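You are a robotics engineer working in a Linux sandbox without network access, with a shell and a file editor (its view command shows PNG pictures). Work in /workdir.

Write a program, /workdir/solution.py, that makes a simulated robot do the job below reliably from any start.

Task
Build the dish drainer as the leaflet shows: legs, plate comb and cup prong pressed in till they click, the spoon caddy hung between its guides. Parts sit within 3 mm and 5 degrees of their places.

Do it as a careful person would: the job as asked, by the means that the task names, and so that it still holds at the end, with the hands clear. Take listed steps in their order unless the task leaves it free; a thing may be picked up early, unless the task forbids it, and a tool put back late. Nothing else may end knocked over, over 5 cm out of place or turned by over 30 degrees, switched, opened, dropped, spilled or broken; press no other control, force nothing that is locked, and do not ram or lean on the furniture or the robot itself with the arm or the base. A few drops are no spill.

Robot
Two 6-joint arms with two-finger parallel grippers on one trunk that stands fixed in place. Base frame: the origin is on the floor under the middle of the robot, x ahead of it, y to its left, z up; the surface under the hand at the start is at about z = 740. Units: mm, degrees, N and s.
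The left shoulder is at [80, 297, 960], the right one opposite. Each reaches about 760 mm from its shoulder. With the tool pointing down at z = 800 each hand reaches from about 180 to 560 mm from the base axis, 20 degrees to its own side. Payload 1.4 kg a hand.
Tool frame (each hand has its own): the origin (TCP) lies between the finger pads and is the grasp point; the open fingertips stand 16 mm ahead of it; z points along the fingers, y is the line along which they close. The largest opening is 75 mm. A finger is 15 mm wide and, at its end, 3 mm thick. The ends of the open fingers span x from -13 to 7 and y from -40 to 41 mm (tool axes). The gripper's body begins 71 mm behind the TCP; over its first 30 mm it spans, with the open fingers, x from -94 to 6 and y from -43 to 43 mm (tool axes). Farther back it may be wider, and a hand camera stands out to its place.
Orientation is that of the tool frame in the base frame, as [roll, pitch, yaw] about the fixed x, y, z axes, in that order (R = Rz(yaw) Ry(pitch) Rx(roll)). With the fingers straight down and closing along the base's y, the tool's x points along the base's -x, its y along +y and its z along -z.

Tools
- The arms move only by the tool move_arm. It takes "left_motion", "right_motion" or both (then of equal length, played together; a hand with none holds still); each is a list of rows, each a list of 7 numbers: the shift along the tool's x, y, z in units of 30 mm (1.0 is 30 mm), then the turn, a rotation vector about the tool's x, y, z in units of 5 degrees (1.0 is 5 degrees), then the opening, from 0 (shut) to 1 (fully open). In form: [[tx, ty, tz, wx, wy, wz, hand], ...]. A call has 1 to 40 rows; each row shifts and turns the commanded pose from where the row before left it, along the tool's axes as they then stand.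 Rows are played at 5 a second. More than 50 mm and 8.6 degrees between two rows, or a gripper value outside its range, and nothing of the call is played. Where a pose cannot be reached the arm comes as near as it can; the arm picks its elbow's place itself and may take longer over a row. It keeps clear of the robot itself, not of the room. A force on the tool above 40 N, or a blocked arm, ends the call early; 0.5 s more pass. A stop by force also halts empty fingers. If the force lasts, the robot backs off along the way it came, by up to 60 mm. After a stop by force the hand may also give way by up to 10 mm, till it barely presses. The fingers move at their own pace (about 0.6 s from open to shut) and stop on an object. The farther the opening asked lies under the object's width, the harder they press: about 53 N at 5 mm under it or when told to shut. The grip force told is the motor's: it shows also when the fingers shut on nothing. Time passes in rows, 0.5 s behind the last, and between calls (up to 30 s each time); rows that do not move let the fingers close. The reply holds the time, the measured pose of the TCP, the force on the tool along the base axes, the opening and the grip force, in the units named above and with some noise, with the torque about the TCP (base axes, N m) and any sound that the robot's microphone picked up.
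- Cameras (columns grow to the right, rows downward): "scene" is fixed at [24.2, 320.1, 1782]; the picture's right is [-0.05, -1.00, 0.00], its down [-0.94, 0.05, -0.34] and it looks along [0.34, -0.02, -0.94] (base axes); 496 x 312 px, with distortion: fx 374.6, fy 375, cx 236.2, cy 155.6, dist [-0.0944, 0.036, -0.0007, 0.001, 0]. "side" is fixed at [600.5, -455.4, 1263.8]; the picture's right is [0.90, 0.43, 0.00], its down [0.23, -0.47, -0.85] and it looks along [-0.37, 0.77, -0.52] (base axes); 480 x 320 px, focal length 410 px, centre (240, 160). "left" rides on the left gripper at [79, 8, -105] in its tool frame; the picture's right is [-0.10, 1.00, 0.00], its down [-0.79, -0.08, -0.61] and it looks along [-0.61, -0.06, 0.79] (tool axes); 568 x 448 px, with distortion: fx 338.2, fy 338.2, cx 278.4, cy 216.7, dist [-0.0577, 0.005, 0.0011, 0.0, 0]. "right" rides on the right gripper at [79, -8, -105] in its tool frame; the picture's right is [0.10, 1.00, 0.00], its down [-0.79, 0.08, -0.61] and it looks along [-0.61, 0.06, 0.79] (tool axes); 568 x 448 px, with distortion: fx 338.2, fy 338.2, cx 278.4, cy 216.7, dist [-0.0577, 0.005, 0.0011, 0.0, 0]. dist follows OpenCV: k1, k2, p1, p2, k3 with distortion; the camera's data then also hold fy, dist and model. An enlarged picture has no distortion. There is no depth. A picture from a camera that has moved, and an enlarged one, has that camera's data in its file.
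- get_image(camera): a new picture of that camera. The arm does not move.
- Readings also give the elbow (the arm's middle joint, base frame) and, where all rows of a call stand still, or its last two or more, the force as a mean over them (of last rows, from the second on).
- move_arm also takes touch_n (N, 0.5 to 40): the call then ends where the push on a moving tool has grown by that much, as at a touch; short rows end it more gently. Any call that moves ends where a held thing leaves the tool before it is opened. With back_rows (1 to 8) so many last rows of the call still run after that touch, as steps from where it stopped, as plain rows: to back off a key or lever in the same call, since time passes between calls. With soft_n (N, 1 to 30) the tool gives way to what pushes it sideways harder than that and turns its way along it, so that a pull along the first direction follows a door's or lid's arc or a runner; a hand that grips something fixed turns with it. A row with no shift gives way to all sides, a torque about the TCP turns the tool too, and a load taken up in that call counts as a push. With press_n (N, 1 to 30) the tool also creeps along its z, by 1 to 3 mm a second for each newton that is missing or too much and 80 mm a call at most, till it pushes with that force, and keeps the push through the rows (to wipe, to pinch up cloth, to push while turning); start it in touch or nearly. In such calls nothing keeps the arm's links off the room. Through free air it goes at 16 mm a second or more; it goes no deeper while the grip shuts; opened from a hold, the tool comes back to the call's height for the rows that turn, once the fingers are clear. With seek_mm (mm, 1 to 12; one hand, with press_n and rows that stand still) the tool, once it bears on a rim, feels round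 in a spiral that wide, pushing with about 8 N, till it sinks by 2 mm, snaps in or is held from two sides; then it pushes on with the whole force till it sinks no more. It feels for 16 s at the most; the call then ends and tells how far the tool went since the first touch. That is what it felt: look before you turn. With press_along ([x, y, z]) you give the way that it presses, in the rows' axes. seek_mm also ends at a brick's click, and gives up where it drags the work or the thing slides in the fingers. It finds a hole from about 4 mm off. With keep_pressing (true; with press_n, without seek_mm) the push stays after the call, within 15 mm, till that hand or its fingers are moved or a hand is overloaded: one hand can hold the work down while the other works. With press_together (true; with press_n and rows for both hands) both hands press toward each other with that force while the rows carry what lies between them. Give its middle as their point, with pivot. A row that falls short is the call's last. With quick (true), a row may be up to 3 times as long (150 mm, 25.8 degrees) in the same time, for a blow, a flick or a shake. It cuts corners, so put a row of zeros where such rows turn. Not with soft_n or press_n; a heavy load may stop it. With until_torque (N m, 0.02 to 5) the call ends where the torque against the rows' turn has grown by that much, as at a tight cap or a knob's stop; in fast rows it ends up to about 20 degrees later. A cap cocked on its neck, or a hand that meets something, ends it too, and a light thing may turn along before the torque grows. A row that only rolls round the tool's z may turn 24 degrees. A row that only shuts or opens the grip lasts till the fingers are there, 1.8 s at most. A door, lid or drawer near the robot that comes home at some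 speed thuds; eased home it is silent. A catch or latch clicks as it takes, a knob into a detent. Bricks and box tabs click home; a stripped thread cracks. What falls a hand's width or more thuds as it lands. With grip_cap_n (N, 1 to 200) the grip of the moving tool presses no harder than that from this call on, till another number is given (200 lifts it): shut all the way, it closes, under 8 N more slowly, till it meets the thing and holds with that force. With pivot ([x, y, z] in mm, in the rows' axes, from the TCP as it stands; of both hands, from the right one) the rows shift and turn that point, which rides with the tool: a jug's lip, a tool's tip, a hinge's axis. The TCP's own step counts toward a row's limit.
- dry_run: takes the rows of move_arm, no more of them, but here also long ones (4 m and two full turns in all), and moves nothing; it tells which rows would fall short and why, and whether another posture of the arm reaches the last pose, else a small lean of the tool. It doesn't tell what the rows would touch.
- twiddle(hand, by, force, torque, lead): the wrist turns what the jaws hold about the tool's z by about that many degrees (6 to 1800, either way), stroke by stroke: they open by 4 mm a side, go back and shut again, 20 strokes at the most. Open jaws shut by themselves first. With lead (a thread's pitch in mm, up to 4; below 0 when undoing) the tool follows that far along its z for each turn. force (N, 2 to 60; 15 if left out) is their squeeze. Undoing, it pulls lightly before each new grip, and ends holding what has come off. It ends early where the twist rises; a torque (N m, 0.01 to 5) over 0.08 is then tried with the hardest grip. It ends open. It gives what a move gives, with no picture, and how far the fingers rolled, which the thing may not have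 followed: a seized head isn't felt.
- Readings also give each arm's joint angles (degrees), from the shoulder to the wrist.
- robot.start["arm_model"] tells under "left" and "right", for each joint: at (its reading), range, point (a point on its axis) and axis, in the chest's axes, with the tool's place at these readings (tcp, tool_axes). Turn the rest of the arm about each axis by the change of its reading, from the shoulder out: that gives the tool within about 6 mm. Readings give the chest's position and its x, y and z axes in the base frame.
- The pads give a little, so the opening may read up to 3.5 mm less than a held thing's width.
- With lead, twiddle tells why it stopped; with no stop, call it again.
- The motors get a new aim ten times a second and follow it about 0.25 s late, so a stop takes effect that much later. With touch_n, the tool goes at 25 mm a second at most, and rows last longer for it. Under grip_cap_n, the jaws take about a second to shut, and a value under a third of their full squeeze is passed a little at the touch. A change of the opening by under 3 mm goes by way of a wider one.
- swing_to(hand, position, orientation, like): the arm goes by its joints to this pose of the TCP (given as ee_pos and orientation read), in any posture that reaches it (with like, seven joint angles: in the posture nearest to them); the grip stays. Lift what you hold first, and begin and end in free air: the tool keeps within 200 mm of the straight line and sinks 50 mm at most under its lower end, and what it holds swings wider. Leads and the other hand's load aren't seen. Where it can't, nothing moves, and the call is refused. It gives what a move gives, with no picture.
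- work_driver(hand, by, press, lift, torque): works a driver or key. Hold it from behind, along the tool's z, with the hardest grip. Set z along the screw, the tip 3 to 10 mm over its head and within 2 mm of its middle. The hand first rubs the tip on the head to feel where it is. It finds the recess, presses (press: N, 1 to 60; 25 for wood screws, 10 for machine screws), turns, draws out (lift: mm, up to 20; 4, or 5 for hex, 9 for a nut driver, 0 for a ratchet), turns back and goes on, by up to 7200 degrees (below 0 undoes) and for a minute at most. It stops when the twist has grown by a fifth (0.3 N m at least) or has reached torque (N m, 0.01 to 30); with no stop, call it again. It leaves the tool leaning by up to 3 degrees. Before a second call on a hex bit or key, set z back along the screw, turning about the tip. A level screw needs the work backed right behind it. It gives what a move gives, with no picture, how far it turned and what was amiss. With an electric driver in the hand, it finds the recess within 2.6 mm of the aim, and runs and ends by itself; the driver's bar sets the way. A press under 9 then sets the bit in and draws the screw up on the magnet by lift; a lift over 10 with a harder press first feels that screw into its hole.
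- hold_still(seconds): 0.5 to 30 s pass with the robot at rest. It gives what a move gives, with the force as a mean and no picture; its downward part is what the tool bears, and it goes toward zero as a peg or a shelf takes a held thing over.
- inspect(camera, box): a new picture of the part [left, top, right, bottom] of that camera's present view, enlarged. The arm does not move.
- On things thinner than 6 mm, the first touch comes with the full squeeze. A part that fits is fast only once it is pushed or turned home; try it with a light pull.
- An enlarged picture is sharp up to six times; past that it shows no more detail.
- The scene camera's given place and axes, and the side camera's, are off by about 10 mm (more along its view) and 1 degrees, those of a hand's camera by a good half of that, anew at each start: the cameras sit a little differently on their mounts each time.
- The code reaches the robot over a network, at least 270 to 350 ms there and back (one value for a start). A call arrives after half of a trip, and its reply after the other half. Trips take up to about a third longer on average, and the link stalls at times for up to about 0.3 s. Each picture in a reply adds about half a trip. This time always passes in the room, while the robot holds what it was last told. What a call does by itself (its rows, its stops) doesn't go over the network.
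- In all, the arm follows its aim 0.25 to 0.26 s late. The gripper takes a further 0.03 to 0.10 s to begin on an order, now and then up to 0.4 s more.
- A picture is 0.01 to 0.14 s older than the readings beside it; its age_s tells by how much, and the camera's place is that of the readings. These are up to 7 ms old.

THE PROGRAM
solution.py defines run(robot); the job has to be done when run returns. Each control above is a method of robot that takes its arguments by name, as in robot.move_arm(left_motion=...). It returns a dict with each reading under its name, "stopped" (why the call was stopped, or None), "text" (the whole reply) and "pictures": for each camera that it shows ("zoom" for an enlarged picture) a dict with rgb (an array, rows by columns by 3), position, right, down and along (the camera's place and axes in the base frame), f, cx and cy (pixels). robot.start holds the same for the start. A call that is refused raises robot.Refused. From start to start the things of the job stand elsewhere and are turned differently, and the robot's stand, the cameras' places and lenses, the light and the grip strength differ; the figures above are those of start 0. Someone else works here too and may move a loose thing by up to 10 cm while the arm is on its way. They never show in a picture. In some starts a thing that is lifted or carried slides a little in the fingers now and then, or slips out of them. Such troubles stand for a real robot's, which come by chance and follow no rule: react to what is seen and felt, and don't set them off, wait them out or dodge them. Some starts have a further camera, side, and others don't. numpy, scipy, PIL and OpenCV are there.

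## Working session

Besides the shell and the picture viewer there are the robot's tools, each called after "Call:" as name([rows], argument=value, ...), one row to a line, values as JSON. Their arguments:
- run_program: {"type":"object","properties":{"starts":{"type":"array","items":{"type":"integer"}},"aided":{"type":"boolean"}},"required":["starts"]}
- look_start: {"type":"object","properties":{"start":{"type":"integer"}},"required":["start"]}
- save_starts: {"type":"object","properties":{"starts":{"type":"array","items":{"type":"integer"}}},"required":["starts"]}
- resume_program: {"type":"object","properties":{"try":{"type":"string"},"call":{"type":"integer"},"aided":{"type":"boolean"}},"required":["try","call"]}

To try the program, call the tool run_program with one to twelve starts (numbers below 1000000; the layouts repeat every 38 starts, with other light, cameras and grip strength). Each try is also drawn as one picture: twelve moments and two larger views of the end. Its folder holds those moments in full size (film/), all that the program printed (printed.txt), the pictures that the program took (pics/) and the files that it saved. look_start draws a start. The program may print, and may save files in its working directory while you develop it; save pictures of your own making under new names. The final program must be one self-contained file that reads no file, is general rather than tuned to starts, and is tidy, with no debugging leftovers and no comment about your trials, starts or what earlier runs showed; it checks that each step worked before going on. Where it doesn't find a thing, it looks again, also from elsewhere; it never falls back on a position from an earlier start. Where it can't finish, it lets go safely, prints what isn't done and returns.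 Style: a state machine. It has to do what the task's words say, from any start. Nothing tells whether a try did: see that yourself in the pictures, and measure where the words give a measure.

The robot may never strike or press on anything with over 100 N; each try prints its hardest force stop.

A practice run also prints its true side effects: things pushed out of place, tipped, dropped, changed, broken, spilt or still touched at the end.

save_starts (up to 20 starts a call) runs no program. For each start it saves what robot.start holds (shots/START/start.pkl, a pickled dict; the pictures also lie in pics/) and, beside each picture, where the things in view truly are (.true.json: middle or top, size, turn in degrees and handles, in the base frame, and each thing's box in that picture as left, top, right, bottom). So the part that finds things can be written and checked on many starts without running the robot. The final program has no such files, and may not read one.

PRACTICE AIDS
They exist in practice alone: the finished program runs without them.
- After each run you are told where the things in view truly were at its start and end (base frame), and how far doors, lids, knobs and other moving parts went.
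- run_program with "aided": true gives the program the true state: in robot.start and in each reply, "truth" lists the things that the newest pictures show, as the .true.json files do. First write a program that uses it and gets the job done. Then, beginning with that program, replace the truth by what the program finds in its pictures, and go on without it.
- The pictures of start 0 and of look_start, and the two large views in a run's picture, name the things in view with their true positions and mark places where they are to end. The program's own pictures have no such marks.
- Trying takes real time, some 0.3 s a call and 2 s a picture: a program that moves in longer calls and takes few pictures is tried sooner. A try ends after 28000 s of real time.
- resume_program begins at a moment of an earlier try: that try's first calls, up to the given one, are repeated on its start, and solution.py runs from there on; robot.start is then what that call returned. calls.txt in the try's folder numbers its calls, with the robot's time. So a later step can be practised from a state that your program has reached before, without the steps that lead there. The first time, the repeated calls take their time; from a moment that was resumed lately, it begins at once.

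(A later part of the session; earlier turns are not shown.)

```bash
cd /workdir; cat src/b_shapes.py src/c_vision.py
```

```text
# --------------------------------------------------------------------------------------------------------- shapes

class Solid:
    """A convex piece, given by its corner points, with an optional convex hole."""

    def __init__(self, points, hole=None):
        hull = ConvexHull(points)
        self.hole = hole
        self.corners = hull.points[hull.vertices]
        self.planes = np.unique(hull.equations.round(4), axis=0)
        self.edges = []
        for i, (triangle, others) in enumerate(zip(hull.simplices, hull.neighbors)):
            for k, j in enumerate(others):
                n1, n2 = hull.equations[[i, j], :3]
                if i < j and n1 @ n2 < 0.9999:
                    self.edges.append((*hull.points[np.delete(triangle, k)], n1, n2))

    def outside_by(self, points):
        out = (self.planes[:, :3] @ points.T + self.planes[:, 3:]).max(0)
        return out if self.hole is None else np.maximum(out, -self.hole.outside_by(points))

    def crossing(self, points, eye, shrink):
        """Where the sight lines from the points to the eye enter and leave, as shares of their length."""
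        planes = (self.planes + (0, 0, 0, shrink)).astype(np.float32)
        at_eye = planes[:, :3] @ eye + planes[:, 3]
        at_points = planes[:, :3] @ points.T + planes[:, 3:]
        facing = at_eye > 0
        ahead, behind = np.maximum(at_points[~facing], 0), np.minimum(at_points[facing], 0)
        return ((ahead / (ahead - at_eye[~facing, None] + 1e-6)).max(0, initial=0),
                (behind / (behind - at_eye[facing, None])).min(0, initial=1))

    def hides(self, points, eye, shrink):
        enter, leave = self.crossing(points, eye, shrink)
        hit = enter < leave
        if self.hole is not None and hit.any():
            hole_enter, hole_leave = self.hole.crossing(points[hit], eye, -abs(shrink))
            hit[hit] = (enter[hit] < hole_enter) | (leave[hit] > hole_leave)
        return hit


def box(x0, x1, y0, y1, z0, z1, hole=None):
    return Solid(list(itertools.product((x0, x1), (y0, y1), (z0, z1))), hole)


def lathe(profile, x=0.0, y=0.0, hole=None, sides=24):
    """A round piece from (radius, height) pairs."""
    angles = np.arange(sides) * 2 * np.pi / sides
    return Solid([(x + r * np.cos(a), y + r * np.sin(a), z) for r, z in profile for a in angles], hole)


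def tube(outer, inner, z0, z1, x, y):
    return lathe([(outer, z0), (outer, z1)], x, y, lathe([(inner, z0), (inner, z1)], x, y))


def rounded(half_x, half_y, radius, z0, z1, hole=None):
    return Solid([(sx * (half_x - radius + radius * np.cos(a)), sy * (half_y - radius + radius * np.sin(a)), z)
                  for sx in (-1, 1) for sy in (-1, 1) for a in np.linspace(0, np.pi / 2, 5) for z in (z0, z1)], hole)


class Body:
    """A union of solids."""

    def __init__(self, solids):
        self.solids = solids
        self.corners = np.vstack([solid.corners for solid in solids])
        self.low, self.high = self.corners.min(0), self.corners.max(0)
        self.centre = (self.low + self.high) / 2
        self.radius = norm(self.corners - self.centre).max()
        self.bounds = box(*np.c_[self.low, self.high].ravel())

    def outside_by(self, points):
        return np.min([solid.outside_by(points) for solid in self.solids], axis=0)

    def hides(self, points, eye, shrink=0.15):
        points, eye = points.astype(np.float32), eye.astype(np.float32)
        hidden = self.bounds.hides(points, eye, shrink)
        free = np.flatnonzero(hidden)
        for solid in self.solids if len(free) else ():
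            free = free[~solid.hides(points[free], eye, shrink)]
        hidden[free] = False
        return hidden


class Shape(Body):
    """A body with points along the edges that a camera can see."""

    def __init__(self, solids, step, outline_only=False):
        super().__init__(solids)
        rows = []
        for solid in solids:
            for sign, piece in ((1, solid), (-1, solid.hole)):
                for a, b, n1, n2 in (piece.edges if piece else ()):
                    length = norm(b - a)
                    count = max(1, round(length / step))
                    rest = (*(b - a) / length, *sign * n1, *sign * n2, length / count)
                    rows += [(*a + (b - a) * (k + 0.5) / count, *rest) for k in range(count)]
        points, along, n1, n2, length = np.split(np.array(rows), (3, 6, 9, 12), axis=1)
        filled = sum(self.outside_by(points + 0.3 * (np.cos(a) * n1 + np.sin(a) * np.cross(along, n1))) < 0
                     for a in (np.arange(24) + 0.5) * np.pi / 12)
        sharp = (n1 * n2).sum(1) < 0.8
        keep = (filled > 0) & (filled < 24) & ~(sharp & (filled == 12))
        self.points, self.along, self.n1, self.n2 = points[keep], along[keep], n1[keep], n2[keep]
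        self.sharp, self.length, self.hollow = sharp[keep] & (not outline_only), length[keep, 0], filled[keep] > 14
        self.cloud = self.points[np.unique(self.points // 5, axis=0, return_index=True)[1]]

    def on_outline(self, eye, index):
        to_eye = eye - self.points[index]
        return ((to_eye * self.n1[index]).sum(1) > 0) != ((to_eye * self.n2[index]).sum(1) > 0)

    def seen_edges(self, eye, index):
        index = index[self.sharp[index] | self.on_outline(eye, index)]
        return index[~self.hides(self.points[index], eye)]
# ------------------------------------------------------------------------------------------------------- pictures

# The middle and the half width of each colour in ln(R/G) and ln(B/G).
COLOURS = {'teal': ((-1.3, -0.2), (1.08, 1.0)), 'yellow': ((0.2, -1.8), (0.35, 1.1)),
           'grey': ((0.0, -0.02), (0.24, 0.3)), 'white': ((0.03, -0.06), (0.22, 0.33))}


class View:
    """One picture with its lens data."""

    def __init__(self, picture):
        self.rgb = np.ascontiguousarray(picture['rgb'])
        self.size = np.array(self.rgb.shape[1::-1])
        self.f = np.array([picture['f'], picture.get('fy', picture['f'])])
        self.centre = np.array([picture['cx'], picture['cy']]) - 0.5
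        self.dist = np.array(picture.get('dist', np.zeros(5)), float)
        told = np.eye(4)
        told[:3] = np.transpose([picture[key] for key in ('right', 'down', 'along', 'position')])
        self.told = from_move(to_move(told))
        self.smooth = cv2.GaussianBlur(self.rgb.astype(np.float32), (0, 0), 0.8)
        self.grain = float(np.median(norm(self.smooth[::3, 2:] - self.smooth[::3, :-2]))) / 2 + 0.2
        self.maps = {}

    def project(self, points):
        xy = points[..., :2] / np.maximum(points[..., 2:], 1.0)
        r2 = np.minimum((xy * xy).sum(-1, keepdims=True), 1.6)
        k1, k2, p1, p2, k3 = self.dist
        xy = xy * (1 + r2 * (k1 + r2 * (k2 + r2 * k3)) + 2 * (xy @ (p2, p1))[..., None]) + r2 * (p2, p1)
        return xy * self.f + self.centre

    def shows(self, points):
        pixels = self.project(points)
        return ((pixels > 3) & (pixels < self.size - 4)).all(-1) & (points[..., 2] > 30)

    def likeness(self, colour):
        """A map of how well the pixels have one of the COLOURS, from 0 to 1."""
        middle, width = COLOURS[colour]
        log = np.log(self.smooth + 4)
        alike = np.exp(-norm((log[..., ::2] - log[..., 1:2] - middle) / width) ** 8)
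        if colour == 'white':
            alike *= np.minimum(self.smooth[..., 1] / np.percentile(self.smooth[..., 1], 99), 1)
        return alike.astype(np.float32)

    def silhouette(self, solids, pose):
        mask = np.zeros(self.rgb.shape[:2], np.uint8)
        for solid in solids:
            points = apply(pose, solid.corners)
            if points[:, 2].min() > 5:
                cv2.fillConvexPoly(mask, cv2.convexHull(np.rint(self.project(points)).astype(np.int32)), 1)
        return mask

    def edges_across(self, pixels, normals, reach):
        """Offsets and strengths (0 to 1) of the picture's edges along each normal."""
        steps = np.arange(-reach - 2, reach + 3)
        tangents = normals[:, ::-1] * (1, -1)
        colour = sample(self.smooth, pixels[:, None, None] + steps[:, None, None] * normals[:, None, None]
                        + np.array([-1.5, 0, 1.5])[:, None] * tangents[:, None, None])
        mean = (colour[:, :, 0] + colour[:, :, 1] + colour[:, :, 2]) / 3
        across = norm(mean[:, 2:] - mean[:, :-2]) / 2
        lengthwise = norm(colour[:, 2:-2, 2] - colour[:, 2:-2, 0]) / 3
        left, mid, right = across[:, :-2], across[:, 1:-1], across[:, 2:]
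        peak = (mid > left) & (mid >= right) & (lengthwise < 0.45 * mid + 0.5 * self.grain)
        offsets = steps[2:-2] + peak * (right - left) / (2 * abs(2 * mid - left - right) + 1e-6)
        over = np.maximum(mid - 1.5 * self.grain, 0)
        return offsets, peak * over / (over + 2 * self.grain + 1)

    def edge_maps(self, shrink):
        """For eight directions, how near an edge of that direction is, in a reduced picture."""
        if shrink not in self.maps:
            small = cv2.resize(self.smooth, None, fx=1 / shrink, fy=1 / shrink, interpolation=cv2.INTER_AREA)
            gx, gy = (cv2.Sobel(small, cv2.CV_32F, *order) / 8 for order in ((1, 0), (0, 1)))
            xx, yy, xy = (gx * gx).sum(2), (gy * gy).sum(2), (gx * gy).sum(2)
            size, angle = np.maximum(np.sqrt(xx + yy) - 1.5 * self.grain, 0), 0.5 * np.arctan2(2 * xy, xx - yy)
            size = size / (0.6 * cv2.dilate(size, np.ones((5, 5))) + 0.4 * size + 2 * self.grain + 1)
            maps = [cv2.GaussianBlur(size * np.cos(angle - k * np.pi / 8) ** 16, (0, 0), 0.8) for k in range(8)]
            self.maps[shrink] = np.array([one - 0.5 * cv2.blur(one, (15, 15)) for one in maps])
        return self.maps[shrink]


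def sample(image, pixels):
    flat = pixels.reshape(len(pixels), -1, 2).astype(np.float32)
    values = cv2.remap(image, flat, None, cv2.INTER_LINEAR, borderMode=cv2.BORDER_REPLICATE)
    return values.reshape(pixels.shape[:-1] + image.shape[2:])


def peaks(values, count, apart):
    """The highest local maxima of a map, as (value, [column, row])."""
    rows, columns = np.nonzero(values >= cv2.dilate(values, np.ones((2 * apart + 1, 2 * apart + 1))))
    order = np.argsort(-values[rows, columns])[:count]
    return [(values[rows[i], columns[i]], np.array([columns[i], rows[i]])) for i in order]


class Match:
    """The visible edges of a shape, laid over a picture. Poses are in the camera's frame; blockers are
    (body, pose, margin)."""

    def __init__(self, view, shape, pose, blockers):
        eye = inv(pose)[:3, 3]
        index = shape.seen_edges(eye, np.flatnonzero(view.shows(apply(pose, shape.points))))
        for body, body_pose, margin in blockers:
            back = inv(body_pose)
            index = index[~body.hides(apply(back @ pose, shape.points[index]), back[:3, 3], -margin)]
        self.view, self.points = view, shape.points[index]
        self.pixels = view.project(apply(pose, self.points))
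        tangents = 10 * (view.project(apply(pose, self.points + 0.1 * shape.along[index])) - self.pixels)
        scale = norm(tangents) + 1e-9
        self.normals = tangents[:, ::-1] * (1, -1) / scale[:, None]
        plainness = np.where(shape.hollow[index], 0.2, np.where(shape.on_outline(eye, index), 1, 0.5))
        self.weight = np.minimum(scale * shape.length[index] / 4, 1) * plainness
        self.amount = self.weight.sum()
        self.offsets = self.strength = None

    def flow(self, pose, directions):
        """How far each point goes along a direction in the picture for a small move of the thing."""
        points = apply(pose, self.points)
        slope = directions * self.view.f / points[:, 2:]
        slope = np.c_[slope, -(slope * points[:, :2]).sum(1) / points[:, 2]] @ pose[:3, :3]
        return np.c_[slope, np.radians(np.cross(self.points, slope))]

    def slide(self, radius, shrink, count):
        """Slides the edges over the picture; gives the best (score, shift in pixels)."""
        maps = self.view.edge_maps(shrink)
        pick = np.searchsorted(np.cumsum(self.weight), np.linspace(0, self.amount, 200, endpoint=False))
        bins = np.rint(np.arctan2(self.normals[pick, 1], self.normals[pick, 0]) * 8 / np.pi).astype(int) % 8
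        r = int(radius / shrink) + 1
        padded = np.pad(maps, ((0, 0), (r, r + 1), (r, r + 1)))
        sums = np.zeros((2 * r + 1, 2 * r + 1), np.float32)
        for k, (u, v) in zip(bins, ((self.pixels[pick] + 0.5) / shrink).astype(int)):
            sums += padded[k, v:v + 2 * r + 1, u:u + 2 * r + 1]
        return [(value / len(pick), (place - r) * shrink) for value, place in peaks(sums, count, 2)]

    def find_edges(self, reach):
        self.offsets, self.strength = self.view.edges_across(self.pixels, self.normals, reach)

    def residuals(self, pose, blur):
        """For each point, the gap to the edge that suits it best, and how much that edge counts."""
        moved = ((self.view.project(apply(pose, self.points)) - self.pixels) * self.normals).sum(1)
        gaps = self.offsets - moved[:, None]
        liking = self.strength * np.exp(-0.5 * np.minimum((gaps / blur) ** 2, 50))
        pick = np.arange(len(gaps)), liking.argmax(1)
        return gaps[pick], liking[pick] * self.weight


Fit = namedtuple('Fit', 'score pose information amount')
LEAST_EDGE = 12     # less edge than this, in steps of four pixels, tells nothing
first = itemgetter(0)


def luck(fit):
    """How much of a fit's score may be chance."""
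    return 4 / (fit.amount + 10)


def refine(view, shape, guess, cov, blockers, start, blur):
    """Pulls the shape's edges onto the picture's, from coarse to fine, held back by the guess's covariance."""
    pose, stiffness = start, np.linalg.inv(cov)
    for blur in [b for b in (8, 4) if b < 2 * blur] + [2, 1]:
        match = Match(view, shape, pose, blockers)
        if match.amount < LEAST_EDGE / 2:
            return Fit(0.0, pose, np.zeros((6, 6)), 0.0)
        match.find_edges(2 * blur + 2)
        pixels_per_mm = view.f[0] / np.median(apply(pose, match.points)[:, 2])
        trust = min(1.0, 16 * blur ** 2 / match.amount) / ((0.35 * blur) ** 2 + (0.12 * pixels_per_mm) ** 2)
        for _ in range(5):
            gaps, liking = match.residuals(pose, blur)
            flow = match.flow(pose, match.normals)
            weighted = flow.T * liking * trust
            pull = weighted @ gaps + stiffness @ to_move(inv(pose) @ guess)
            pose = pose @ from_move(np.linalg.solve(weighted @ flow + stiffness, pull))
    score = match.residuals(pose, max(1.0, 0.4 * pixels_per_mm))[1].sum() / (match.amount + 1)
    gone = to_move(inv(guess) @ pose)
    surprise = max(np.sqrt(gone @ stiffness @ gone) - 3, 0)
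    return Fit(score - 0.02 * surprise ** 2, pose, weighted @ flow, match.amount)


def fit_shape(view, shape, guess, cov, blockers):
    """The best fit within what the covariance allows; None if the thing is out of sight. Doubt that shifts the
    thing's image is met by sliding that image; doubt that warps it much, by sliding several warped ones."""
    match = Match(view, shape, guess, blockers)
    if match.amount < LEAST_EDGE:
        return None
    flow = np.stack([match.flow(guess, direction) for direction in np.eye(2)], 1)
    mean, root = np.average(flow, 0, match.weight), np.linalg.cholesky(cov)
    together, warping = mean @ cov @ mean.T, (flow - mean) @ root
    spread = np.sqrt(np.linalg.eigvalsh(together)[1])
    warps, ways = np.linalg.eigh(np.average(warping.transpose(0, 2, 1) @ warping, 0, match.weight))
    wide = warps > 8
    blur = 1 + np.sqrt(np.where(wide, warps / 9, warps).sum())
    starts = [(1.0, guess)]
    if spread > 3:
        gain, starts = cov @ mean.T @ np.linalg.inv(together + np.eye(2)), [(0.0, guess)]
        for steps in itertools.product(np.linspace(-2.4, 2.4, 5), repeat=min(wide.sum(), 2)):
            move = (np.eye(6) - gain @ mean) @ root @ ways[:, 6 - len(steps):] @ steps
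            warped = Match(view, shape, guess @ from_move(move), blockers) if steps else match
            if warped.amount >= LEAST_EDGE:
                starts += [(value, guess @ from_move(move + gain @ way))
                           for value, way in warped.slide(min(3.5 * spread, 200), int(np.clip(blur / 2, 2, 4)), 3)]
    starts = sorted(starts, key=first, reverse=True)[:3 + 3 * wide.any()]
    best = max((refine(view, shape, guess, cov, blockers, start, blur)
                for value, start in starts if value >= 0.8 * starts[0][0]), key=first)
    return best._replace(score=best.score - 0.08 * wide.any())
```

Call:
run_program(starts=[60,62,64,65,66,67,68,69], aided=true)

```text
start 60: the program did not end by itself; ended at 432 s after 350 calls; force stops 0; side effects: none; picture: runs/022_start60/film.png
truly, at the start (base frame, mm): drainer drip pan middle [371.0, 229.0, 751.0], turned 168.0 degrees; drainer basket middle [367.0, 570.0, 772.0], turned 157.0 degrees; spoon caddy middle [375.0, -227.0, 782.0], turned -36.0 degrees; drainer leg middle [314.0, -101.0, 784.0], turned 95.0 degrees; drainer leg middle [319.0, -160.0, 784.0], turned 95.0 degrees; drainer leg middle [374.0, -96.0, 784.0], turned 95.0 degrees; drainer leg middle [379.0, -155.0, 784.0], turned 95.0 degrees; plate comb middle [466.0, -123.0, 771.0], turned -85.0 degrees; cup prong middle [483.0, -224.0, 787.0], turned -121.0 degrees; yellow parts tray middle [401.0, -174.0, 750.0], turned -85.0 degrees
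truly, at the end (base frame, mm): drainer drip pan middle [374.0, 230.0, 751.0], turned 168.0 degrees; drainer basket middle [367.0, 570.0, 772.0], turned 157.0 degrees; spoon caddy middle [374.0, -227.0, 782.0], turned -36.0 degrees; drainer leg middle [362.0, -56.0, 754.0], turned -79.0 degrees; drainer leg middle [275.0, 321.0, 787.0], turned 78.0 degrees; drainer leg middle [500.0, 275.0, 787.0], turned 159.0 degrees; drainer leg middle [472.0, 138.0, 787.0], turned 139.0 degrees; plate comb middle [466.0, -123.0, 771.0], turned -85.0 degrees; cup prong middle [483.0, -224.0, 787.0], turned -121.0 degrees; drainer leaflet middle [681.0, 172.0, 873.0], turned -88.0 degrees; yellow parts tray middle [400.0, -173.0, 750.0], turned -85.0 degrees
carry: the leg has slipped out

start 62: the program ran to its end; ended at 1275 s after 978 calls; force stops 0; side effects: none; picture: runs/022_start62/film.png
truly, at the start (base frame, mm): drainer drip pan middle [510.0, 93.0, 751.0], turned -1.0 degrees; drainer basket middle [512.0, 410.0, 772.0], turned 114.0 degrees; spoon caddy middle [519.0, -292.0, 782.0], turned 101.0 degrees; drainer leg middle [481.0, -155.0, 784.0], turned 91.0 degrees; drainer leg middle [483.0, -215.0, 784.0], turned 91.0 degrees; drainer leg middle [541.0, -153.0, 784.0], turned 91.0 degrees; drainer leg middle [543.0, -213.0, 784.0], turned 91.0 degrees; plate comb middle [632.0, -186.0, 771.0], turned -89.0 degrees; cup prong middle [635.0, -306.0, 787.0], turned 91.0 degrees; yellow parts tray middle [563.0, -233.0, 750.0], turned -89.0 degrees
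truly, at the end (base frame, mm): drainer drip pan middle [517.0, 96.0, 751.0], turned -1.0 degrees; drainer basket middle [518.0, 96.0, 844.0], turned 179.0 degrees; spoon caddy middle [460.0, 208.0, 835.0], turned 179.0 degrees; drainer leg middle [634.0, 164.0, 787.0], turned 119.0 degrees; drainer leg middle [404.0, 169.0, 787.0], turned 120.0 degrees; drainer leg middle [631.0, 24.0, 787.0], turned 105.0 degrees; drainer leg middle [401.0, 29.0, 787.0], turned 134.0 degrees; plate comb middle [568.0, 95.0, 844.0], turned -1.0 degrees; cup prong middle [443.0, 97.0, 860.0], turned 149.0 degrees
grip: the basket has slipped out
grip: the comb has slipped out
grip: the prong has slipped out
carry: the caddy has slipped out
The dish drainer is built.
 leg:l(1)*12*8 leg:r(1)*8*8 leg:r(2)*8*8 leg:r(1)*12*8 bas:l{drop grip z69}! bas:l(-1) com:r{drop grip z88}! com:r_ com:l(-0)*4*8 pro:r{drop grip z96}! pro:r(5)*12*8 cad:r{drop carry z87}! cad:l(15)(0) | wall 1425 cpu 118

start 64: the program ran to its end; ended at 984 s after 790 calls; force stops 0; side effects: none; picture: runs/022_start64/film.png
truly, at the start (base frame, mm): drainer drip pan middle [408.0, 247.0, 751.0], turned 74.0 degrees; drainer basket middle [450.0, 616.0, 772.0], turned -42.0 degrees; spoon caddy middle [405.0, -222.0, 782.0], turned -89.0 degrees; drainer leg middle [368.0, -72.0, 784.0], turned 91.0 degrees; drainer leg middle [369.0, -132.0, 784.0], turned 91.0 degrees; drainer leg middle [428.0, -71.0, 784.0], turned 91.0 degrees; drainer leg middle [429.0, -131.0, 784.0], turned 91.0 degrees; plate comb middle [521.0, -85.0, 771.0], turned -72.0 degrees; cup prong middle [509.0, -209.0, 787.0], turned 163.0 degrees; yellow parts tray middle [449.0, -151.0, 750.0], turned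 -89.0 degrees; drainer leaflet middle [699.0, 219.0, 873.0], turned -89.0 degrees
truly, at the end (base frame, mm): drainer drip pan middle [408.0, 249.0, 751.0], turned 74.0 degrees; drainer basket middle [409.0, 249.0, 844.0], turned -106.0 degrees; spoon caddy middle [286.0, 223.0, 835.0], turned -106.0 degrees; drainer leg middle [507.0, 340.0, 787.0], turned 148.0 degrees; drainer leg middle [444.0, 119.0, 787.0], turned 118.0 degrees; drainer leg middle [372.0, 378.0, 787.0], turned 149.0 degrees; drainer leg middle [309.0, 157.0, 787.0], turned 135.0 degrees; plate comb middle [422.0, 297.0, 844.0], turned 74.0 degrees; cup prong middle [388.0, 177.0, 860.0], turned 163.0 degrees
grip: the prong is not in the hand as it should be
seat: the prong is not in the hand as it should be
grip: the caddy has slipped out
The dish drainer is built.
 leg:l(0)*12*8 leg:l(1)*12*8 leg:l(1)*12*8 leg:r(2)*12*8 bas:l(0) com:l(0)*4*8 pro:r{drop grip z44}!!(46)(42)*4*8 cad:r{drop grip z82}! cad:r(15)(2) | wall 1178 cpu 104

start 65: the program ran to its end; ended at 1321 s after 993 calls; force stops 0; side effects: none; picture: runs/022_start65/film.png
truly, at the start (base frame, mm): drainer drip pan middle [538.0, 300.0, 751.0], turned 168.0 degrees; drainer basket middle [548.0, 655.0, 772.0], turned -114.0 degrees; spoon caddy middle [519.0, -202.0, 782.0], turned -71.0 degrees; drainer leg middle [438.0, -71.0, 784.0], turned 109.0 degrees; drainer leg middle [457.0, -128.0, 784.0], turned 109.0 degrees; drainer leg middle [495.0, -52.0, 784.0], turned 109.0 degrees; drainer leg middle [514.0, -109.0, 784.0], turned 109.0 degrees; plate comb middle [603.0, -68.0, 771.0], turned -72.0 degrees; cup prong middle [630.0, -170.0, 787.0], turned 109.0 degrees
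truly, at the end (base frame, mm): drainer drip pan middle [545.0, 301.0, 751.0], turned 169.0 degrees; drainer basket middle [546.0, 301.0, 844.0], turned 169.0 degrees; spoon caddy middle [510.0, 422.0, 835.0], turned 169.0 degrees; drainer leg middle [672.0, 347.0, 787.0], turned 153.0 degrees; drainer leg middle [644.0, 210.0, 787.0], turned 155.0 degrees; drainer leg middle [446.0, 392.0, 787.0], turned 154.0 degrees; drainer leg middle [419.0, 255.0, 787.0], turned 138.0 degrees; plate comb middle [595.0, 292.0, 844.0], turned -11.0 degrees; cup prong middle [472.0, 316.0, 860.0], turned -170.0 degrees
truly, parts that move: cake box right front ear turns from 90 (shut) to 0 (open) degrees: -0 at the start, -0 to -0 on the way, -0 at the end; cake box right side turns from 90 (shut) to 0 (open) degrees: -0 at the start, -0 to -0 on the way, -0 at the end
approach: the fingers do not get down to the comb
approach: the caddy is not where it was
The dish drainer is built.
 leg:l(1)*8*8 leg:l(1)*12*8 leg:l(1)(1) leg:l(1)*12*8 bas:l(0) com:r! com:r_ com:l(0)*4*8 pro:r_ pro:l(6)*12*8 cad:r! cad:r_ cad:l(14)(0) | wall 1541 cpu 118

start 66: the program ran to its end; ended at 1156 s after 885 calls; force stops 0; side effects: none; picture: runs/022_start66/film.png
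truly, at the start (base frame, mm): drainer drip pan middle [412.0, 170.0, 751.0], turned 78.0 degrees; drainer basket middle [632.0, 499.0, 772.0], turned -77.0 degrees; spoon caddy middle [460.0, -258.0, 782.0], turned -83.0 degrees; drainer leg middle [407.0, -114.0, 784.0], turned 97.0 degrees; drainer leg middle [415.0, -173.0, 784.0], turned 97.0 degrees; drainer leg middle [467.0, -106.0, 784.0], turned 97.0 degrees; drainer leg middle [475.0, -166.0, 784.0], turned 97.0 degrees; plate comb middle [561.0, -130.0, 771.0], turned -83.0 degrees; cup prong middle [576.0, -249.0, 787.0], turned 97.0 degrees; yellow parts tray middle [497.0, -183.0, 750.0], turned -83.0 degrees
truly, at the end (base frame, mm): drainer drip pan middle [415.0, 174.0, 751.0], turned 78.0 degrees; drainer basket middle [416.0, 174.0, 844.0], turned -102.0 degrees; spoon caddy middle [295.0, 140.0, 835.0], turned -102.0 degrees; drainer leg middle [508.0, 271.0, 787.0], turned 138.0 degrees; drainer leg middle [459.0, 46.0, 787.0], turned 108.0 degrees; drainer leg middle [371.0, 301.0, 787.0], turned 108.0 degrees; drainer leg middle [322.0, 76.0, 787.0], turned 139.0 degrees; plate comb middle [426.0, 223.0, 844.0], turned -102.0 degrees; cup prong middle [400.0, 101.0, 860.0], turned 145.0 degrees
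grip: the leg has slipped out
carry: the basket has slipped out
grip: the caddy has slipped out
The dish drainer is built.
 leg:l{drop grip z91}! leg:l(1)*12*8 leg:l(1)*12*8 leg:r(2)*12*8 leg:r(3)*12*8 bas:l{drop carry z158}! bas:r(3) com:r_ com:r(0)*4*8 pro:r(6)*12*8 cad:r{drop grip z50}! cad:r(15)(2) | wall 1331 cpu 121

start 67: the program did not end by itself; ended at 769 s after 464 calls; force stops 0; side effects: none; picture: runs/022_start67/film.png
truly, at the start (base frame, mm): drainer drip pan middle [459.0, 144.0, 751.0], turned 167.0 degrees; drainer basket middle [491.0, 529.0, 772.0], turned 40.0 degrees; spoon caddy middle [473.0, -225.0, 782.0], turned -90.0 degrees; drainer leg middle [438.0, -76.0, 784.0], turned 90.0 degrees; drainer leg middle [438.0, -136.0, 784.0], turned 90.0 degrees; drainer leg middle [498.0, -75.0, 784.0], turned 90.0 degrees; drainer leg middle [498.0, -135.0, 784.0], turned 90.0 degrees; plate comb middle [591.0, -95.0, 771.0], turned 71.0 degrees; cup prong middle [576.0, -235.0, 787.0], turned 35.0 degrees; yellow parts tray middle [518.0, -155.0, 750.0], turned -90.0 degrees
truly, at the end (base frame, mm): drainer drip pan middle [464.0, 144.0, 751.0], turned 168.0 degrees; drainer basket middle [491.0, 529.0, 772.0], turned 40.0 degrees; spoon caddy middle [472.0, -225.0, 782.0], turned -90.0 degrees; drainer leg middle [407.0, 37.0, 750.0], turned -97.0 degrees; drainer leg middle [366.0, 236.0, 787.0], turned 94.0 degrees; drainer leg middle [591.0, 189.0, 787.0], turned 123.0 degrees; drainer leg middle [562.0, 52.0, 787.0], turned 109.0 degrees; plate comb middle [591.0, -95.0, 771.0], turned 71.0 degrees; cup prong middle [576.0, -235.0, 787.0], turned 36.0 degrees
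grip: the leg has slipped out
choose: no way to take the leg to its place
choose: no way to take the leg to its place
choose: no way to take the leg to its place
choose: no way to take the leg to its place
choose: no way to take the leg to its place
choose: no way to take the leg to its place
choose: no way to take the leg to its place
choose: no way to take the leg to its place

start 68: the program ran to its end; ended at 1185 s after 896 calls; force stops 0; side effects: none; picture: runs/022_start68/film.png
truly, at the start (base frame, mm): drainer drip pan middle [426.0, 273.0, 751.0], turned -16.0 degrees; drainer basket middle [553.0, 616.0, 772.0], turned 75.0 degrees; spoon caddy middle [388.0, -211.0, 782.0], turned -170.0 degrees; drainer leg middle [360.0, -68.0, 784.0], turned 90.0 degrees; drainer leg middle [361.0, -128.0, 784.0], turned 90.0 degrees; drainer leg middle [420.0, -67.0, 784.0], turned 90.0 degrees; drainer leg middle [421.0, -127.0, 784.0], turned 90.0 degrees; plate comb middle [509.0, -89.0, 771.0], turned 79.0 degrees; cup prong middle [511.0, -222.0, 787.0], turned 90.0 degrees; yellow parts tray middle [441.0, -147.0, 750.0], turned -90.0 degrees; drainer leaflet middle [731.0, 123.0, 873.0], turned -93.0 degrees
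truly, at the end (base frame, mm): drainer drip pan middle [427.0, 275.0, 751.0], turned -17.0 degrees; drainer basket middle [427.0, 276.0, 844.0], turned -16.0 degrees; spoon caddy middle [454.0, 152.0, 835.0], turned -16.0 degrees; drainer leg middle [557.0, 310.0, 787.0], turned 148.0 degrees; drainer leg middle [517.0, 175.0, 787.0], turned 133.0 degrees; drainer leg middle [337.0, 375.0, 787.0], turned 178.0 degrees; drainer leg middle [297.0, 241.0, 787.0], turned 133.0 degrees; plate comb middle [379.0, 290.0, 844.0], turned 164.0 degrees; cup prong middle [499.0, 255.0, 860.0], turned -167.0 degrees
grip: the caddy has slipped out
The dish drainer is built.
 leg:l(-0)*12*8 leg:l(2)*12*8 leg:l(1)*12*8 leg:r(2)*12*8 bas:l(0) com:l(0)*4*8 pro:r_ pro:l(5)*15*8 cad:l{drop grip z82}! cad:l(15)(-4) cad:l(15)(1) | wall 1344 cpu 105

start 69: the program ran to its end; ended at 1596 s after 1210 calls; force stops 0; side effects: none; picture: runs/022_start69/film.png
truly, at the start (base frame, mm): drainer drip pan middle [530.0, 116.0, 751.0], turned -9.0 degrees; drainer basket middle [564.0, 521.0, 772.0], turned 52.0 degrees; spoon caddy middle [500.0, -236.0, 782.0], turned -163.0 degrees; drainer leg middle [469.0, -85.0, 784.0], turned 84.0 degrees; drainer leg middle [462.0, -144.0, 784.0], turned 84.0 degrees; drainer leg middle [528.0, -91.0, 784.0], turned 84.0 degrees; drainer leg middle [522.0, -151.0, 784.0], turned 84.0 degrees; plate comb middle [614.0, -136.0, 771.0], turned -96.0 degrees; cup prong middle [600.0, -255.0, 787.0], turned 84.0 degrees; yellow parts tray middle [539.0, -173.0, 750.0], turned -96.0 degrees
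truly, at the end (base frame, mm): drainer drip pan middle [559.0, 133.0, 751.0], turned -6.0 degrees; drainer basket middle [559.0, 134.0, 844.0], turned -6.0 degrees; spoon caddy middle [501.0, -408.0, 778.0], turned -65.0 degrees; drainer leg middle [680.0, 192.0, 787.0], turned 131.0 degrees; drainer leg middle [666.0, 52.0, 787.0], turned 114.0 degrees; drainer leg middle [451.0, 214.0, 787.0], turned 100.0 degrees; drainer leg middle [437.0, 75.0, 787.0], turned 131.0 degrees; plate comb middle [509.0, 139.0, 844.0], turned -6.0 degrees; cup prong middle [633.0, 126.0, 860.0], turned 137.0 degrees
approach: the comb is not where it was
grip: the comb has slipped out
seat: the basket is not where it was
carry: no way to take the caddy to its place
choose: no way to take the caddy to its place
choose: no way to take the caddy to its place
choose: no way to take the caddy to its place
choose: no way to take the caddy to its place
choose: no way to take the caddy to its place
choose: no way to take the caddy to its place
choose: no way to take the caddy to its place
choose: no way to take the caddy to its place
choose: no way to take the caddy to its place
Not fitted: caddy
 leg:l{drop grip z25}(12)(0)*12*8 leg:l(1)*8 leg:l(1)*12*8 leg:r(1)*12*8 bas:l(1) com:r! com:r{drop grip z90}! com:r(1)*4*8 pro:r_ pro:l(7)(5)*12*8 cad:r(22)(22)(28)(28)!_ cad:r!!!!!!!!!!(85)(45)(5)(-34)(-54)! | wall 2125 cpu 275
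```

```bash
cd /workdir; ls runs/022_start60 | head -20; ls runs/022_start60 | wc -l; cat runs/022_start60/printed.txt; tail -5 runs/022_start60/calls.txt; echo; cat runs/022_start67/printed.txt; tail -5 runs/022_start67/calls.txt; free -m; ls runs/022_start67 | grep -v ov_
```

```text
calls.txt
film
film.png
ov_012.jpg
ov_014.jpg
ov_016.jpg
ov_018.jpg
ov_021.jpg
ov_023.jpg
ov_025.jpg
ov_027.jpg
ov_030.jpg
ov_033.jpg
ov_036.jpg
ov_037.jpg
ov_040.jpg
ov_042.jpg
ov_044.jpg
ov_052.jpg
ov_058.jpg
64
carry: the leg has slipped out
346 425.9 s dry_run
347 427.9 s move_arm
348 428.2 s dry_run
349 430.9 s move_arm
350 431.2 s get_image

grip: the leg has slipped out
choose: no way to take the leg to its place
choose: no way to take the leg to its place
choose: no way to take the leg to its place
choose: no way to take the leg to its place
choose: no way to take the leg to its place
choose: no way to take the leg to its place
choose: no way to take the leg to its place
choose: no way to take the leg to its place
460 675.5 s inspect
461 701.2 s inspect
462 723.8 s inspect
463 748.3 s inspect
464 768.4 s inspect
               total        used        free      shared  buff/cache   available
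Mem:            3984         350        3464          13         405        3634
Swap:              0           0           0
calls.txt
film
film.png
pics
printed.txt
solution.py
```

View /workdir/runs/022_start69/film.png

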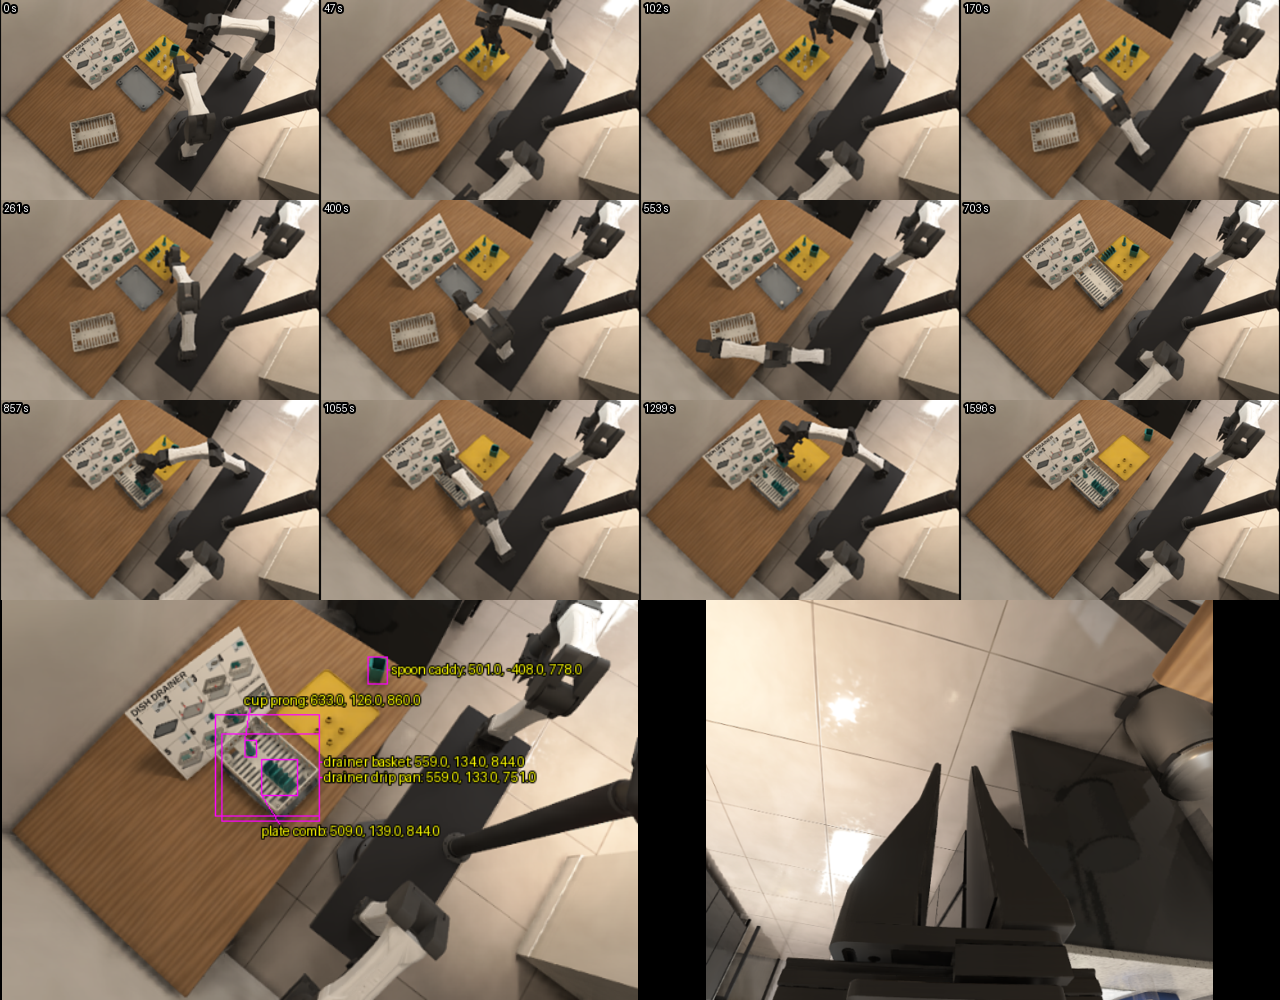

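```bash
cd /workdir; grep -n -E "STATE|PLAN|SETBACK|DROP|FIND" runs/022_start69/log.txt | awk -F: '{ $1=""; print }' | sed -n '/STATE approach caddy/,$p' | cut -c1-150 | head -50; grep -E "see .* (pan|basket) " runs/022_start69/log.txt | awk 'NR%25==0' | cut -c1-140 | tail -20
```

```text
 [488] STATE approach caddy t=1115
 [501] STATE grip caddy t=1151
 [504] STATE carry caddy t=1158
 [504] PLAN caddy right 3.04 lean 47.68 [ 0.2 -2.6 64.6] w 55 True [600.1  -6.5 797.5]
 [506] STATE seat caddy t=1169
 [574] SETBACK the basket is not where it was
 [574] STATE recover caddy t=1301
 [575] STATE survey caddy t=1306
 [579] STATE search caddy t=1311
 [579] STATE examine caddy t=1311
 [579] STATE choose caddy t=1311
 [579] PLAN caddy right 28.64 lean 47.69 [ 0.8 -4.  64.5] w 55 False [390.   20.9 740. ]
 [579] STATE carry caddy t=1311
 [579] PLAN caddy right 28.64 lean 47.69 [ 0.8 -4.  64.5] w 55 False [390.   20.9 740. ]
 [581] STATE set_down caddy t=1323
 [593] STATE release caddy t=1348
 [597] STATE choose caddy t=1357
 [597] PLAN caddy right 13.73 lean 45.0 [ -5.  -23.5  67. ] w 2.5 True [621.8  21.7 797.7]
 [597] STATE approach caddy t=1357
 [610] STATE grip caddy t=1388
 [613] STATE carry caddy t=1395
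 [613] SETBACK no way to take the caddy to its place
 [613] STATE recover caddy t=1395
 [614] STATE survey caddy t=1413
 [618] STATE search caddy t=1418
 [618] STATE examine caddy t=1418
 [618] STATE choose caddy t=1418
 [618] SETBACK no way to take the caddy to its place
 [618] STATE recover caddy t=1418
 [618] STATE survey caddy t=1418
 [622] STATE search caddy t=1441
 [622] STATE examine caddy t=1441
 [622] STATE choose caddy t=1441
 [622] SETBACK no way to take the caddy to its place
 [622] STATE recover caddy t=1441
 [622] STATE survey caddy t=1441
 [622] STATE search caddy t=1441
 [622] STATE examine caddy t=1441
 [622] STATE choose caddy t=1441
 [622] SETBACK no way to take the caddy to its place
 [622] STATE recover caddy t=1441
 [622] STATE survey caddy t=1441
 [622] STATE search caddy t=1441
 [622] STATE examine caddy t=1441
 [622] STATE choose caddy t=1441
 [622] SETBACK no way to take the caddy to its place
 [622] STATE recover caddy t=1441
 [622] STATE survey caddy t=1441
 [622] STATE search caddy t=1441
 [622] STATE examine caddy t=1441
[143]    see left pan ok 0.57/139 0.50/141 [ 0.6 -0.4  0.1 -0.1 -0.1  0.1] T [ 5.8 11.8  0.1]
[257]    see left basket ok 0.57/831 0.57/843 [-1.   1.2 -0.9  0.4  0.  -0.2] T [ 6.  12.4 -0.3]
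[343]    see scene basket ok 0.60/1247 0.60/1247 [-0.  -0.1 -0.1  0.  -0.   0. ] T [14.7  8.4 -0.8]
[462]    see left basket ok 0.57/491 0.49/491 [ 0.9  0.8 -0.2 -0.  -0.   0.3] T [13.9  8.6 -0.6]
[597]    see right basket ok 0.55/393 0.55/399 [-1.9  1.4  0.   0.1  0.1  0.3] T [13.4  8.1 -0.4]
```

```bash
cd /workdir; cat dev/lg.py dev/sg.sh dev/replay.py dev/fake.py dev/mo.py
```

```text
"""lg.py run from_call to_call [names regex] [n]  compact log"""
import sys,re,glob
d='/tmp/'+sys.argv[1] if sys.argv[1][:2]=='ev' else glob.glob('/workdir/runs/'+sys.argv[1])[0];a,b=int(sys.argv[2]),int(sys.argv[3]);nm=sys.argv[4] if len(sys.argv)>4 else 'XXX'
for l in open(d+'/log.txt'):
    m=re.match(r'\[(\d+)\]',l)
    if m and not a<=int(m[1])<=b: continue
    if ' nudge ' in l and 'n' not in sys.argv[5:]: continue
    if (' see ' in l or ' rate ' in l) and not re.search(nm,l): continue
    print(re.sub(r' +',' ',l.replace('[0. 0. 0. 0. 0. 0.]','').replace('[ ','[').replace(' ]',']')).rstrip()[:170])
#!/bin/bash
# sg.sh run "state part" nth before after regex [n]
n=$(grep "STATE $2" /workdir/runs/$1/log.txt | sed -n "$3p" | tr -d '[' | cut -d']' -f1); python /workdir/dev/lg.py $1 $((n-$4)) $((n+$5)) "$6" $7
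"""replay.py run : replays the run's own solution.py on its recording; saves events.pkl (for evs.py)"""
import sys,os,pickle,glob,cv2,numpy as np
def unpack(r):
    if isinstance(r,dict) and r.get('pictures'): return dict(r,pictures={k:dict(p,rgb=cv2.imdecode(p['rgb'],1)) for k,p in r['pictures'].items()})
    return r
class End(BaseException): pass
class Rep:
    class Refused(Exception): pass
    def __init__(s,d,stop=None): s.start=d['start'];s.log=d['log'];s.i=0;s.stop=stop
    def __getattr__(s,name):
        def g(**k):
            if name=='dry_run' and not(s.i<len(s.log) and s.log[s.i][0]==name): return dict(text='')
            if s.i>=len(s.log) or s.i==s.stop: raise End()
            n,kk,r=s.log[s.i];s.i+=1
            if n==name=='move_arm' and len(list(k.values())[0])!=len(list(kk.values())[0]): n,kk,r=s.log[s.i];s.i+=1
            assert n==name,(s.i,n,name)
            if isinstance(r,str): raise s.Refused(r)
            return unpack(r)
        return g
def load_run(run,stop=None):
    d=glob.glob('/workdir/runs/'+run)[0];src=open(d+'/solution.py').read().split('# ---- development wrapper')[0]
    G={'__name__':'sol'};exec(compile(src,'sol','exec'),G)
    return d,G,Rep(pickle.load(open(d+'/rec.pkl','rb')),stop)
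def job_at(run,stop):
    d,G,R=load_run(run,stop);J=G['Job'](R)
    try: J.run()
    except End: pass
    return G,J,R
if __name__=='__main__':
  for run in sys.argv[1:]:
    d,G,R=load_run(run,int(os.environ.get('STOP',0)) or None);J=G['Job'](R);S=J.scene;ev=[];depth=[0]
    def enc(x):
        if isinstance(x,G['Frame']): return ('F',S.belief.frames.index(x))
        if isinstance(x,G['View']): return ('V',x.call)
        if x is S: return ('S',0)
        if x is J.finder: return ('D',0)
        return ('X',x)
    vi=G['View'].__init__
    def init(s,p): vi(s,p);s.call=R.i
    G['View'].__init__=init
    def wrap(c,n):
        f=getattr(G[c],n)
        def g(*a,**k):
            top=depth[0]==0;i0=R.i;depth[0]+=1
            try: r=f(*a,**k)
            finally: depth[0]-=1
            if top: ev.append((i0,R.i,n,[enc(x) for x in a],k,[(t.found,t.fitted) for t in S.things],a[0].command if n=='take' else None))
            return r
        setattr(G[c],n,g)
    for c,ns in dict(Arm='take',Scene='observe_all observe see_fingers',Finder='find',Thing='ride_on feel jostle put').items():
        for n in ns.split(): wrap(c,n)
    p=G['Arm'].push;pushes=[]
    def push(a,goal,point,force):
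        c0=a.command
        try: p(a,goal,point,force)
        finally:
            c=c0
            for r in R.log[R.i-1][1][a.hand+'_motion']: c=c@G['from_move'](np.r_[np.array(r[:3])*30,np.array(r[3:6])*5])
            m=G['to_move'](G['inv'](a.read_pose)@c)
            if force>10: print(run,R.i,J.part.name,force,'lean %.0f'%(180-G['tilt_of'](a.pose())),'off %.0f %.0f'%(G['norm'](m[:3]),G['norm'](m[3:])),(G['solve_joints'](a.hand,c)-a.joints).round(0),a.force,a.sounds,'BLOCKED'*bool(a.reply['stopped']))
    if os.environ.get('PUSH'): G['Arm'].push=push
    try: J.run()
    except End: pass
    pickle.dump(ev,open(d+'/events.pkl','wb'))
"""offline robot that serves pictures from a recording (static scene)"""
from common import *
from lib import *
np.set_printoptions(precision=1,suppress=True,linewidth=200)
class Fake:
    def __init__(s,start,pics):  # pics: {cam:[pictures]} first = whole
        s.start=start;s.pics=pics;s.n=0
    def get_image(s,camera): return dict(pictures={camera:s.pics[camera][0]})
    def inspect(s,camera,box):
        s.n+=1
        p=s.pics[camera][0];v=View(p);k=v.size[1]/(box[3]-box[1]);m=np.array([(box[0]+box[2])/2,(box[1]+box[3])/2])
        xy=cv2.undistortPoints(m.reshape(1,1,2),np.array([[v.f[0],0,p['cx']],[0,v.f[1],p['cy']],[0,0,1]]),v.dist).ravel()
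        f=v.f[0]*k;c=v.size/2-xy*f;q={a:p[a] for a in('position','right','down','along')};q.update(f=f,cx=c[0],cy=c[1])
        u,w=np.meshgrid(np.arange(v.size[0]),np.arange(v.size[1]));P=np.stack([(u+.5-c[0])/f,(w+.5-c[1])/f,u*0+1.],-1)*1000
        im=None
        for z in sorted(s.pics[camera],key=lambda z:z['f']):
            vz=View(z);x=sample(vz.rgb,vz.project(P));im=x if im is None else np.where(vz.shows(P)[...,None],x,im)
        q['rgb']=im;return dict(pictures=dict(zoom=q))
def scene_of(run):
    f=f'/workdir/runs/{run}/rec.pkl';pics={}
    if os.path.exists(f):
        d=pickle.load(open(f,'rb'))
        for n,k,r in d['log']:
            if 'camera' in k: pics.setdefault(k['camera'],[]).extend(r['pictures'].values())
            elif pics: break
            else: last=r
    else:
        d=load(run);sh=[x for x in d['shots'] if x['cam'] in('scene','side') and x['ilog']==d['shots'][0]['ilog']];last=sh[0]['r']
        for x in sh: pics.setdefault(x['cam'],[]).append(x['pic'])
    S=Scene(Fake(d['start'],pics))
    for a in S.arms: a.command=a.pose_in(last);a.take(last)
    return S
def errors(th,s):
    ts=[t for t in truth(s%38) if t['name'].endswith(th.name)]
    if not ts: return None
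    t=min(ts,key=lambda t:norm(t['centre']-th.centre()));p=360/len(th.kind.turns)
    return np.r_[th.centre()-t['centre'],0 if p<100 else (np.degrees(np.arctan2(*th.pose()[1::-1,0]))-t['yaw']+p/2)%p-p/2]
"""mo.py run cols scale n1 n2 ... [crop=x0,y0,x1,y1]  -> /tmp/m.jpg"""
import sys
from common import *
run,cols,sc=sys.argv[1],int(sys.argv[2]),float(sys.argv[3]);a=sys.argv[4:];c=None
if a[-1].startswith('crop'): c=list(map(int,a.pop()[5:].split(',')))
d=run if run.startswith('/') else glob.glob(f'/workdir/runs/{run}')[0]
ims=[]
for n in a:
    im=cv2.imread(f'{d}/ov_{int(n):03d}.jpg')[...,::-1]
    if c: im=im[c[1]:c[3],c[0]:c[2]]
    ims.append(label(cv2.resize(im,None,fx=sc,fy=sc,interpolation=cv2.INTER_AREA),n))
montage(ims,cols,'/tmp/m.jpg')
```

```bash
cd /workdir/dev; python lg.py 022_start69 503 579 'caddy|basket' | cut -c1-150 | head -90; ls ../runs/022_start69 | grep -E 'ov_5[0-7]' | tr '\n' ' '
```

```text
[504] see right caddy* ok 0.62/136 0.68/137 [1. 1.5 0.9 2.3 -0.3 0.7] T [15.6 9.7 3.1]
[504] STATE carry caddy t=1158
[504] PLAN caddy right 3.04 lean 47.68 [0.2 -2.6 64.6] w 55 True [600.1 -6.5 797.5]
[506] see right caddy* ok 0.68/136 0.65/133 [-0.9 1.1 0.1 -0. 0.1 4.] T [15. 6.1 2.]
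[506] see right basket ok 0.59/543 0.60/542 [1.5 -0.4 0.8 0.1 0. -0.1] T [14. 7.4 -0.6]
[506] STATE seat caddy t=1169
[508] see right caddy* ok 0.67/131 0.62/137 [-0.2 0.1 0. -0. 0.1 0.7] T [13.9 8. 2.4]
[508] see right basket ok 0.53/370 0.54/377 [-0.6 0.6 0.1 -0.1 -0. -0.] T [14. 7.7 -0.6]
[510] see right caddy* ok 0.69/130 0.63/134 T [13.3 7.1 0.5]
[510] see right basket ok 0.51/345 0.54/338 [-0. -0.1 -0.5 -0.1 0. -0.1] T [13.9 7.9 -0.7]
[520] lower True 1.5 miss [-1.1 -0.2 -0.7] max 1.1 rot [-0.5 0.9 -0.] F [-3.3 -2.1 -0.6] h 26.98
[521] see right caddy* ok 0.82/105 0.75/118 T [14.3 7.7 1.4]
[521] see right basket ok 0.40/127 0.52/136 [1.4 3.6 0.3 0.2 0.2 1.1] T [14.4 6.7 -0.7]
[541] lower False 1.6 miss [0.1 0.2 -2.1] max 0.26 rot [-0. -0. -0.] F [-5.7 -1.7 0.7] h 21.56
[544] lower False None miss [-0.8 -3.3 -7.7] max 3.45 rot [-0.5 0.2 -0.1] F [-0.1 -0.8 4.4] h 21.77
[546] lower False None miss [-3.6 -7.2 -25.2] max 8.2 rot [-1.7 1.2 -0.6] F [1.2 0. 5.4] h 21.51
[547] see right caddy* ok 0.67/130 0.65/134 T [13.4 8.8 1.1]
[547] see right basket ok 0.25/273 0.46/295 [2.7 10.3 1. 0.2 -0.1 1.7] T [14.1 7.4 -0.6]
[550] see right caddy* ok 0.70/131 0.65/137 T [15.1 6.1 1.6]
[550] see right basket ok 0.51/359 0.54/361 [1.6 -0.7 0.6 0.1 -0. -0.1] T [14.4 6.8 -0.6]
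[556] lower True 1.5 miss [0.8 -0.3 -0.9] max 0.86 rot [-0.1 -0.1 -0.2] F [-5.3 -3.1 0.3] h 26.92
[557] see right caddy* ok 0.81/105 0.75/117 T [13.4 9.4 0.7]
[557] see right basket ok 0.54/128 0.53/127 [-1. 1.6 0.1 0.1 0.1 0.2] T [13.2 7.1 -0.5]
[565] lower False 1.6 miss [-5.5 -2.1 -7.9] max 5.89 rot [-1.1 2.1 -0.] F [6.5 -0.9 4.6] h 28.06
[568] lower False None miss [-7.5 -7.1 -12.6] max 10.41 rot [-2.3 3.1 -0.4] F [2.9 -2.1 5.1] h 27.55
[570] lower False None miss [-8.2 -8.5 -30.3] max 11.99 rot [-2.9 3.8 -0.8] F [3.9 -0.4 6.8] h 27.55
[571] see right caddy* ok 0.71/137 0.63/134 T [14.5 7.4 1.8]
[571] see right basket NO 0.27/260 0.28/268 T [8.3 -4.8 -0.5]
[574] see right caddy* ok 0.70/130 0.61/128 T [15.3 6.3 1.3]
[574] see right basket NO 0.28/347 0.35/317 T [8.3 -4.8 -0.5]
[574] SETBACK the basket is not where it was
[574] STATE recover caddy t=1301
[575] STATE survey caddy t=1306
[579] see scene basket ok 0.25/1210 0.41/1163 [3.7 8. -0. -0. -0.1 1.4] T [13. 2.7 -0.5]
[579] STATE search caddy t=1311
[579] STATE examine caddy t=1311
[579] STATE choose caddy t=1311
[579] PLAN caddy right 28.64 lean 47.69 [0.8 -4. 64.5] w 55 False [390. 20.9 740.]
[579] STATE carry caddy t=1311
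[579] PLAN caddy right 28.64 lean 47.69 [0.8 -4. 64.5] w 55 False [390. 20.9 740.]
ov_504.jpg ov_506.jpg ov_508.jpg ov_510.jpg ov_521.jpg ov_547.jpg ov_550.jpg ov_557.jpg ov_571.jpg ov_574.jpg ov_577.jpg ov_578.jpg ov_579.jpg 
```

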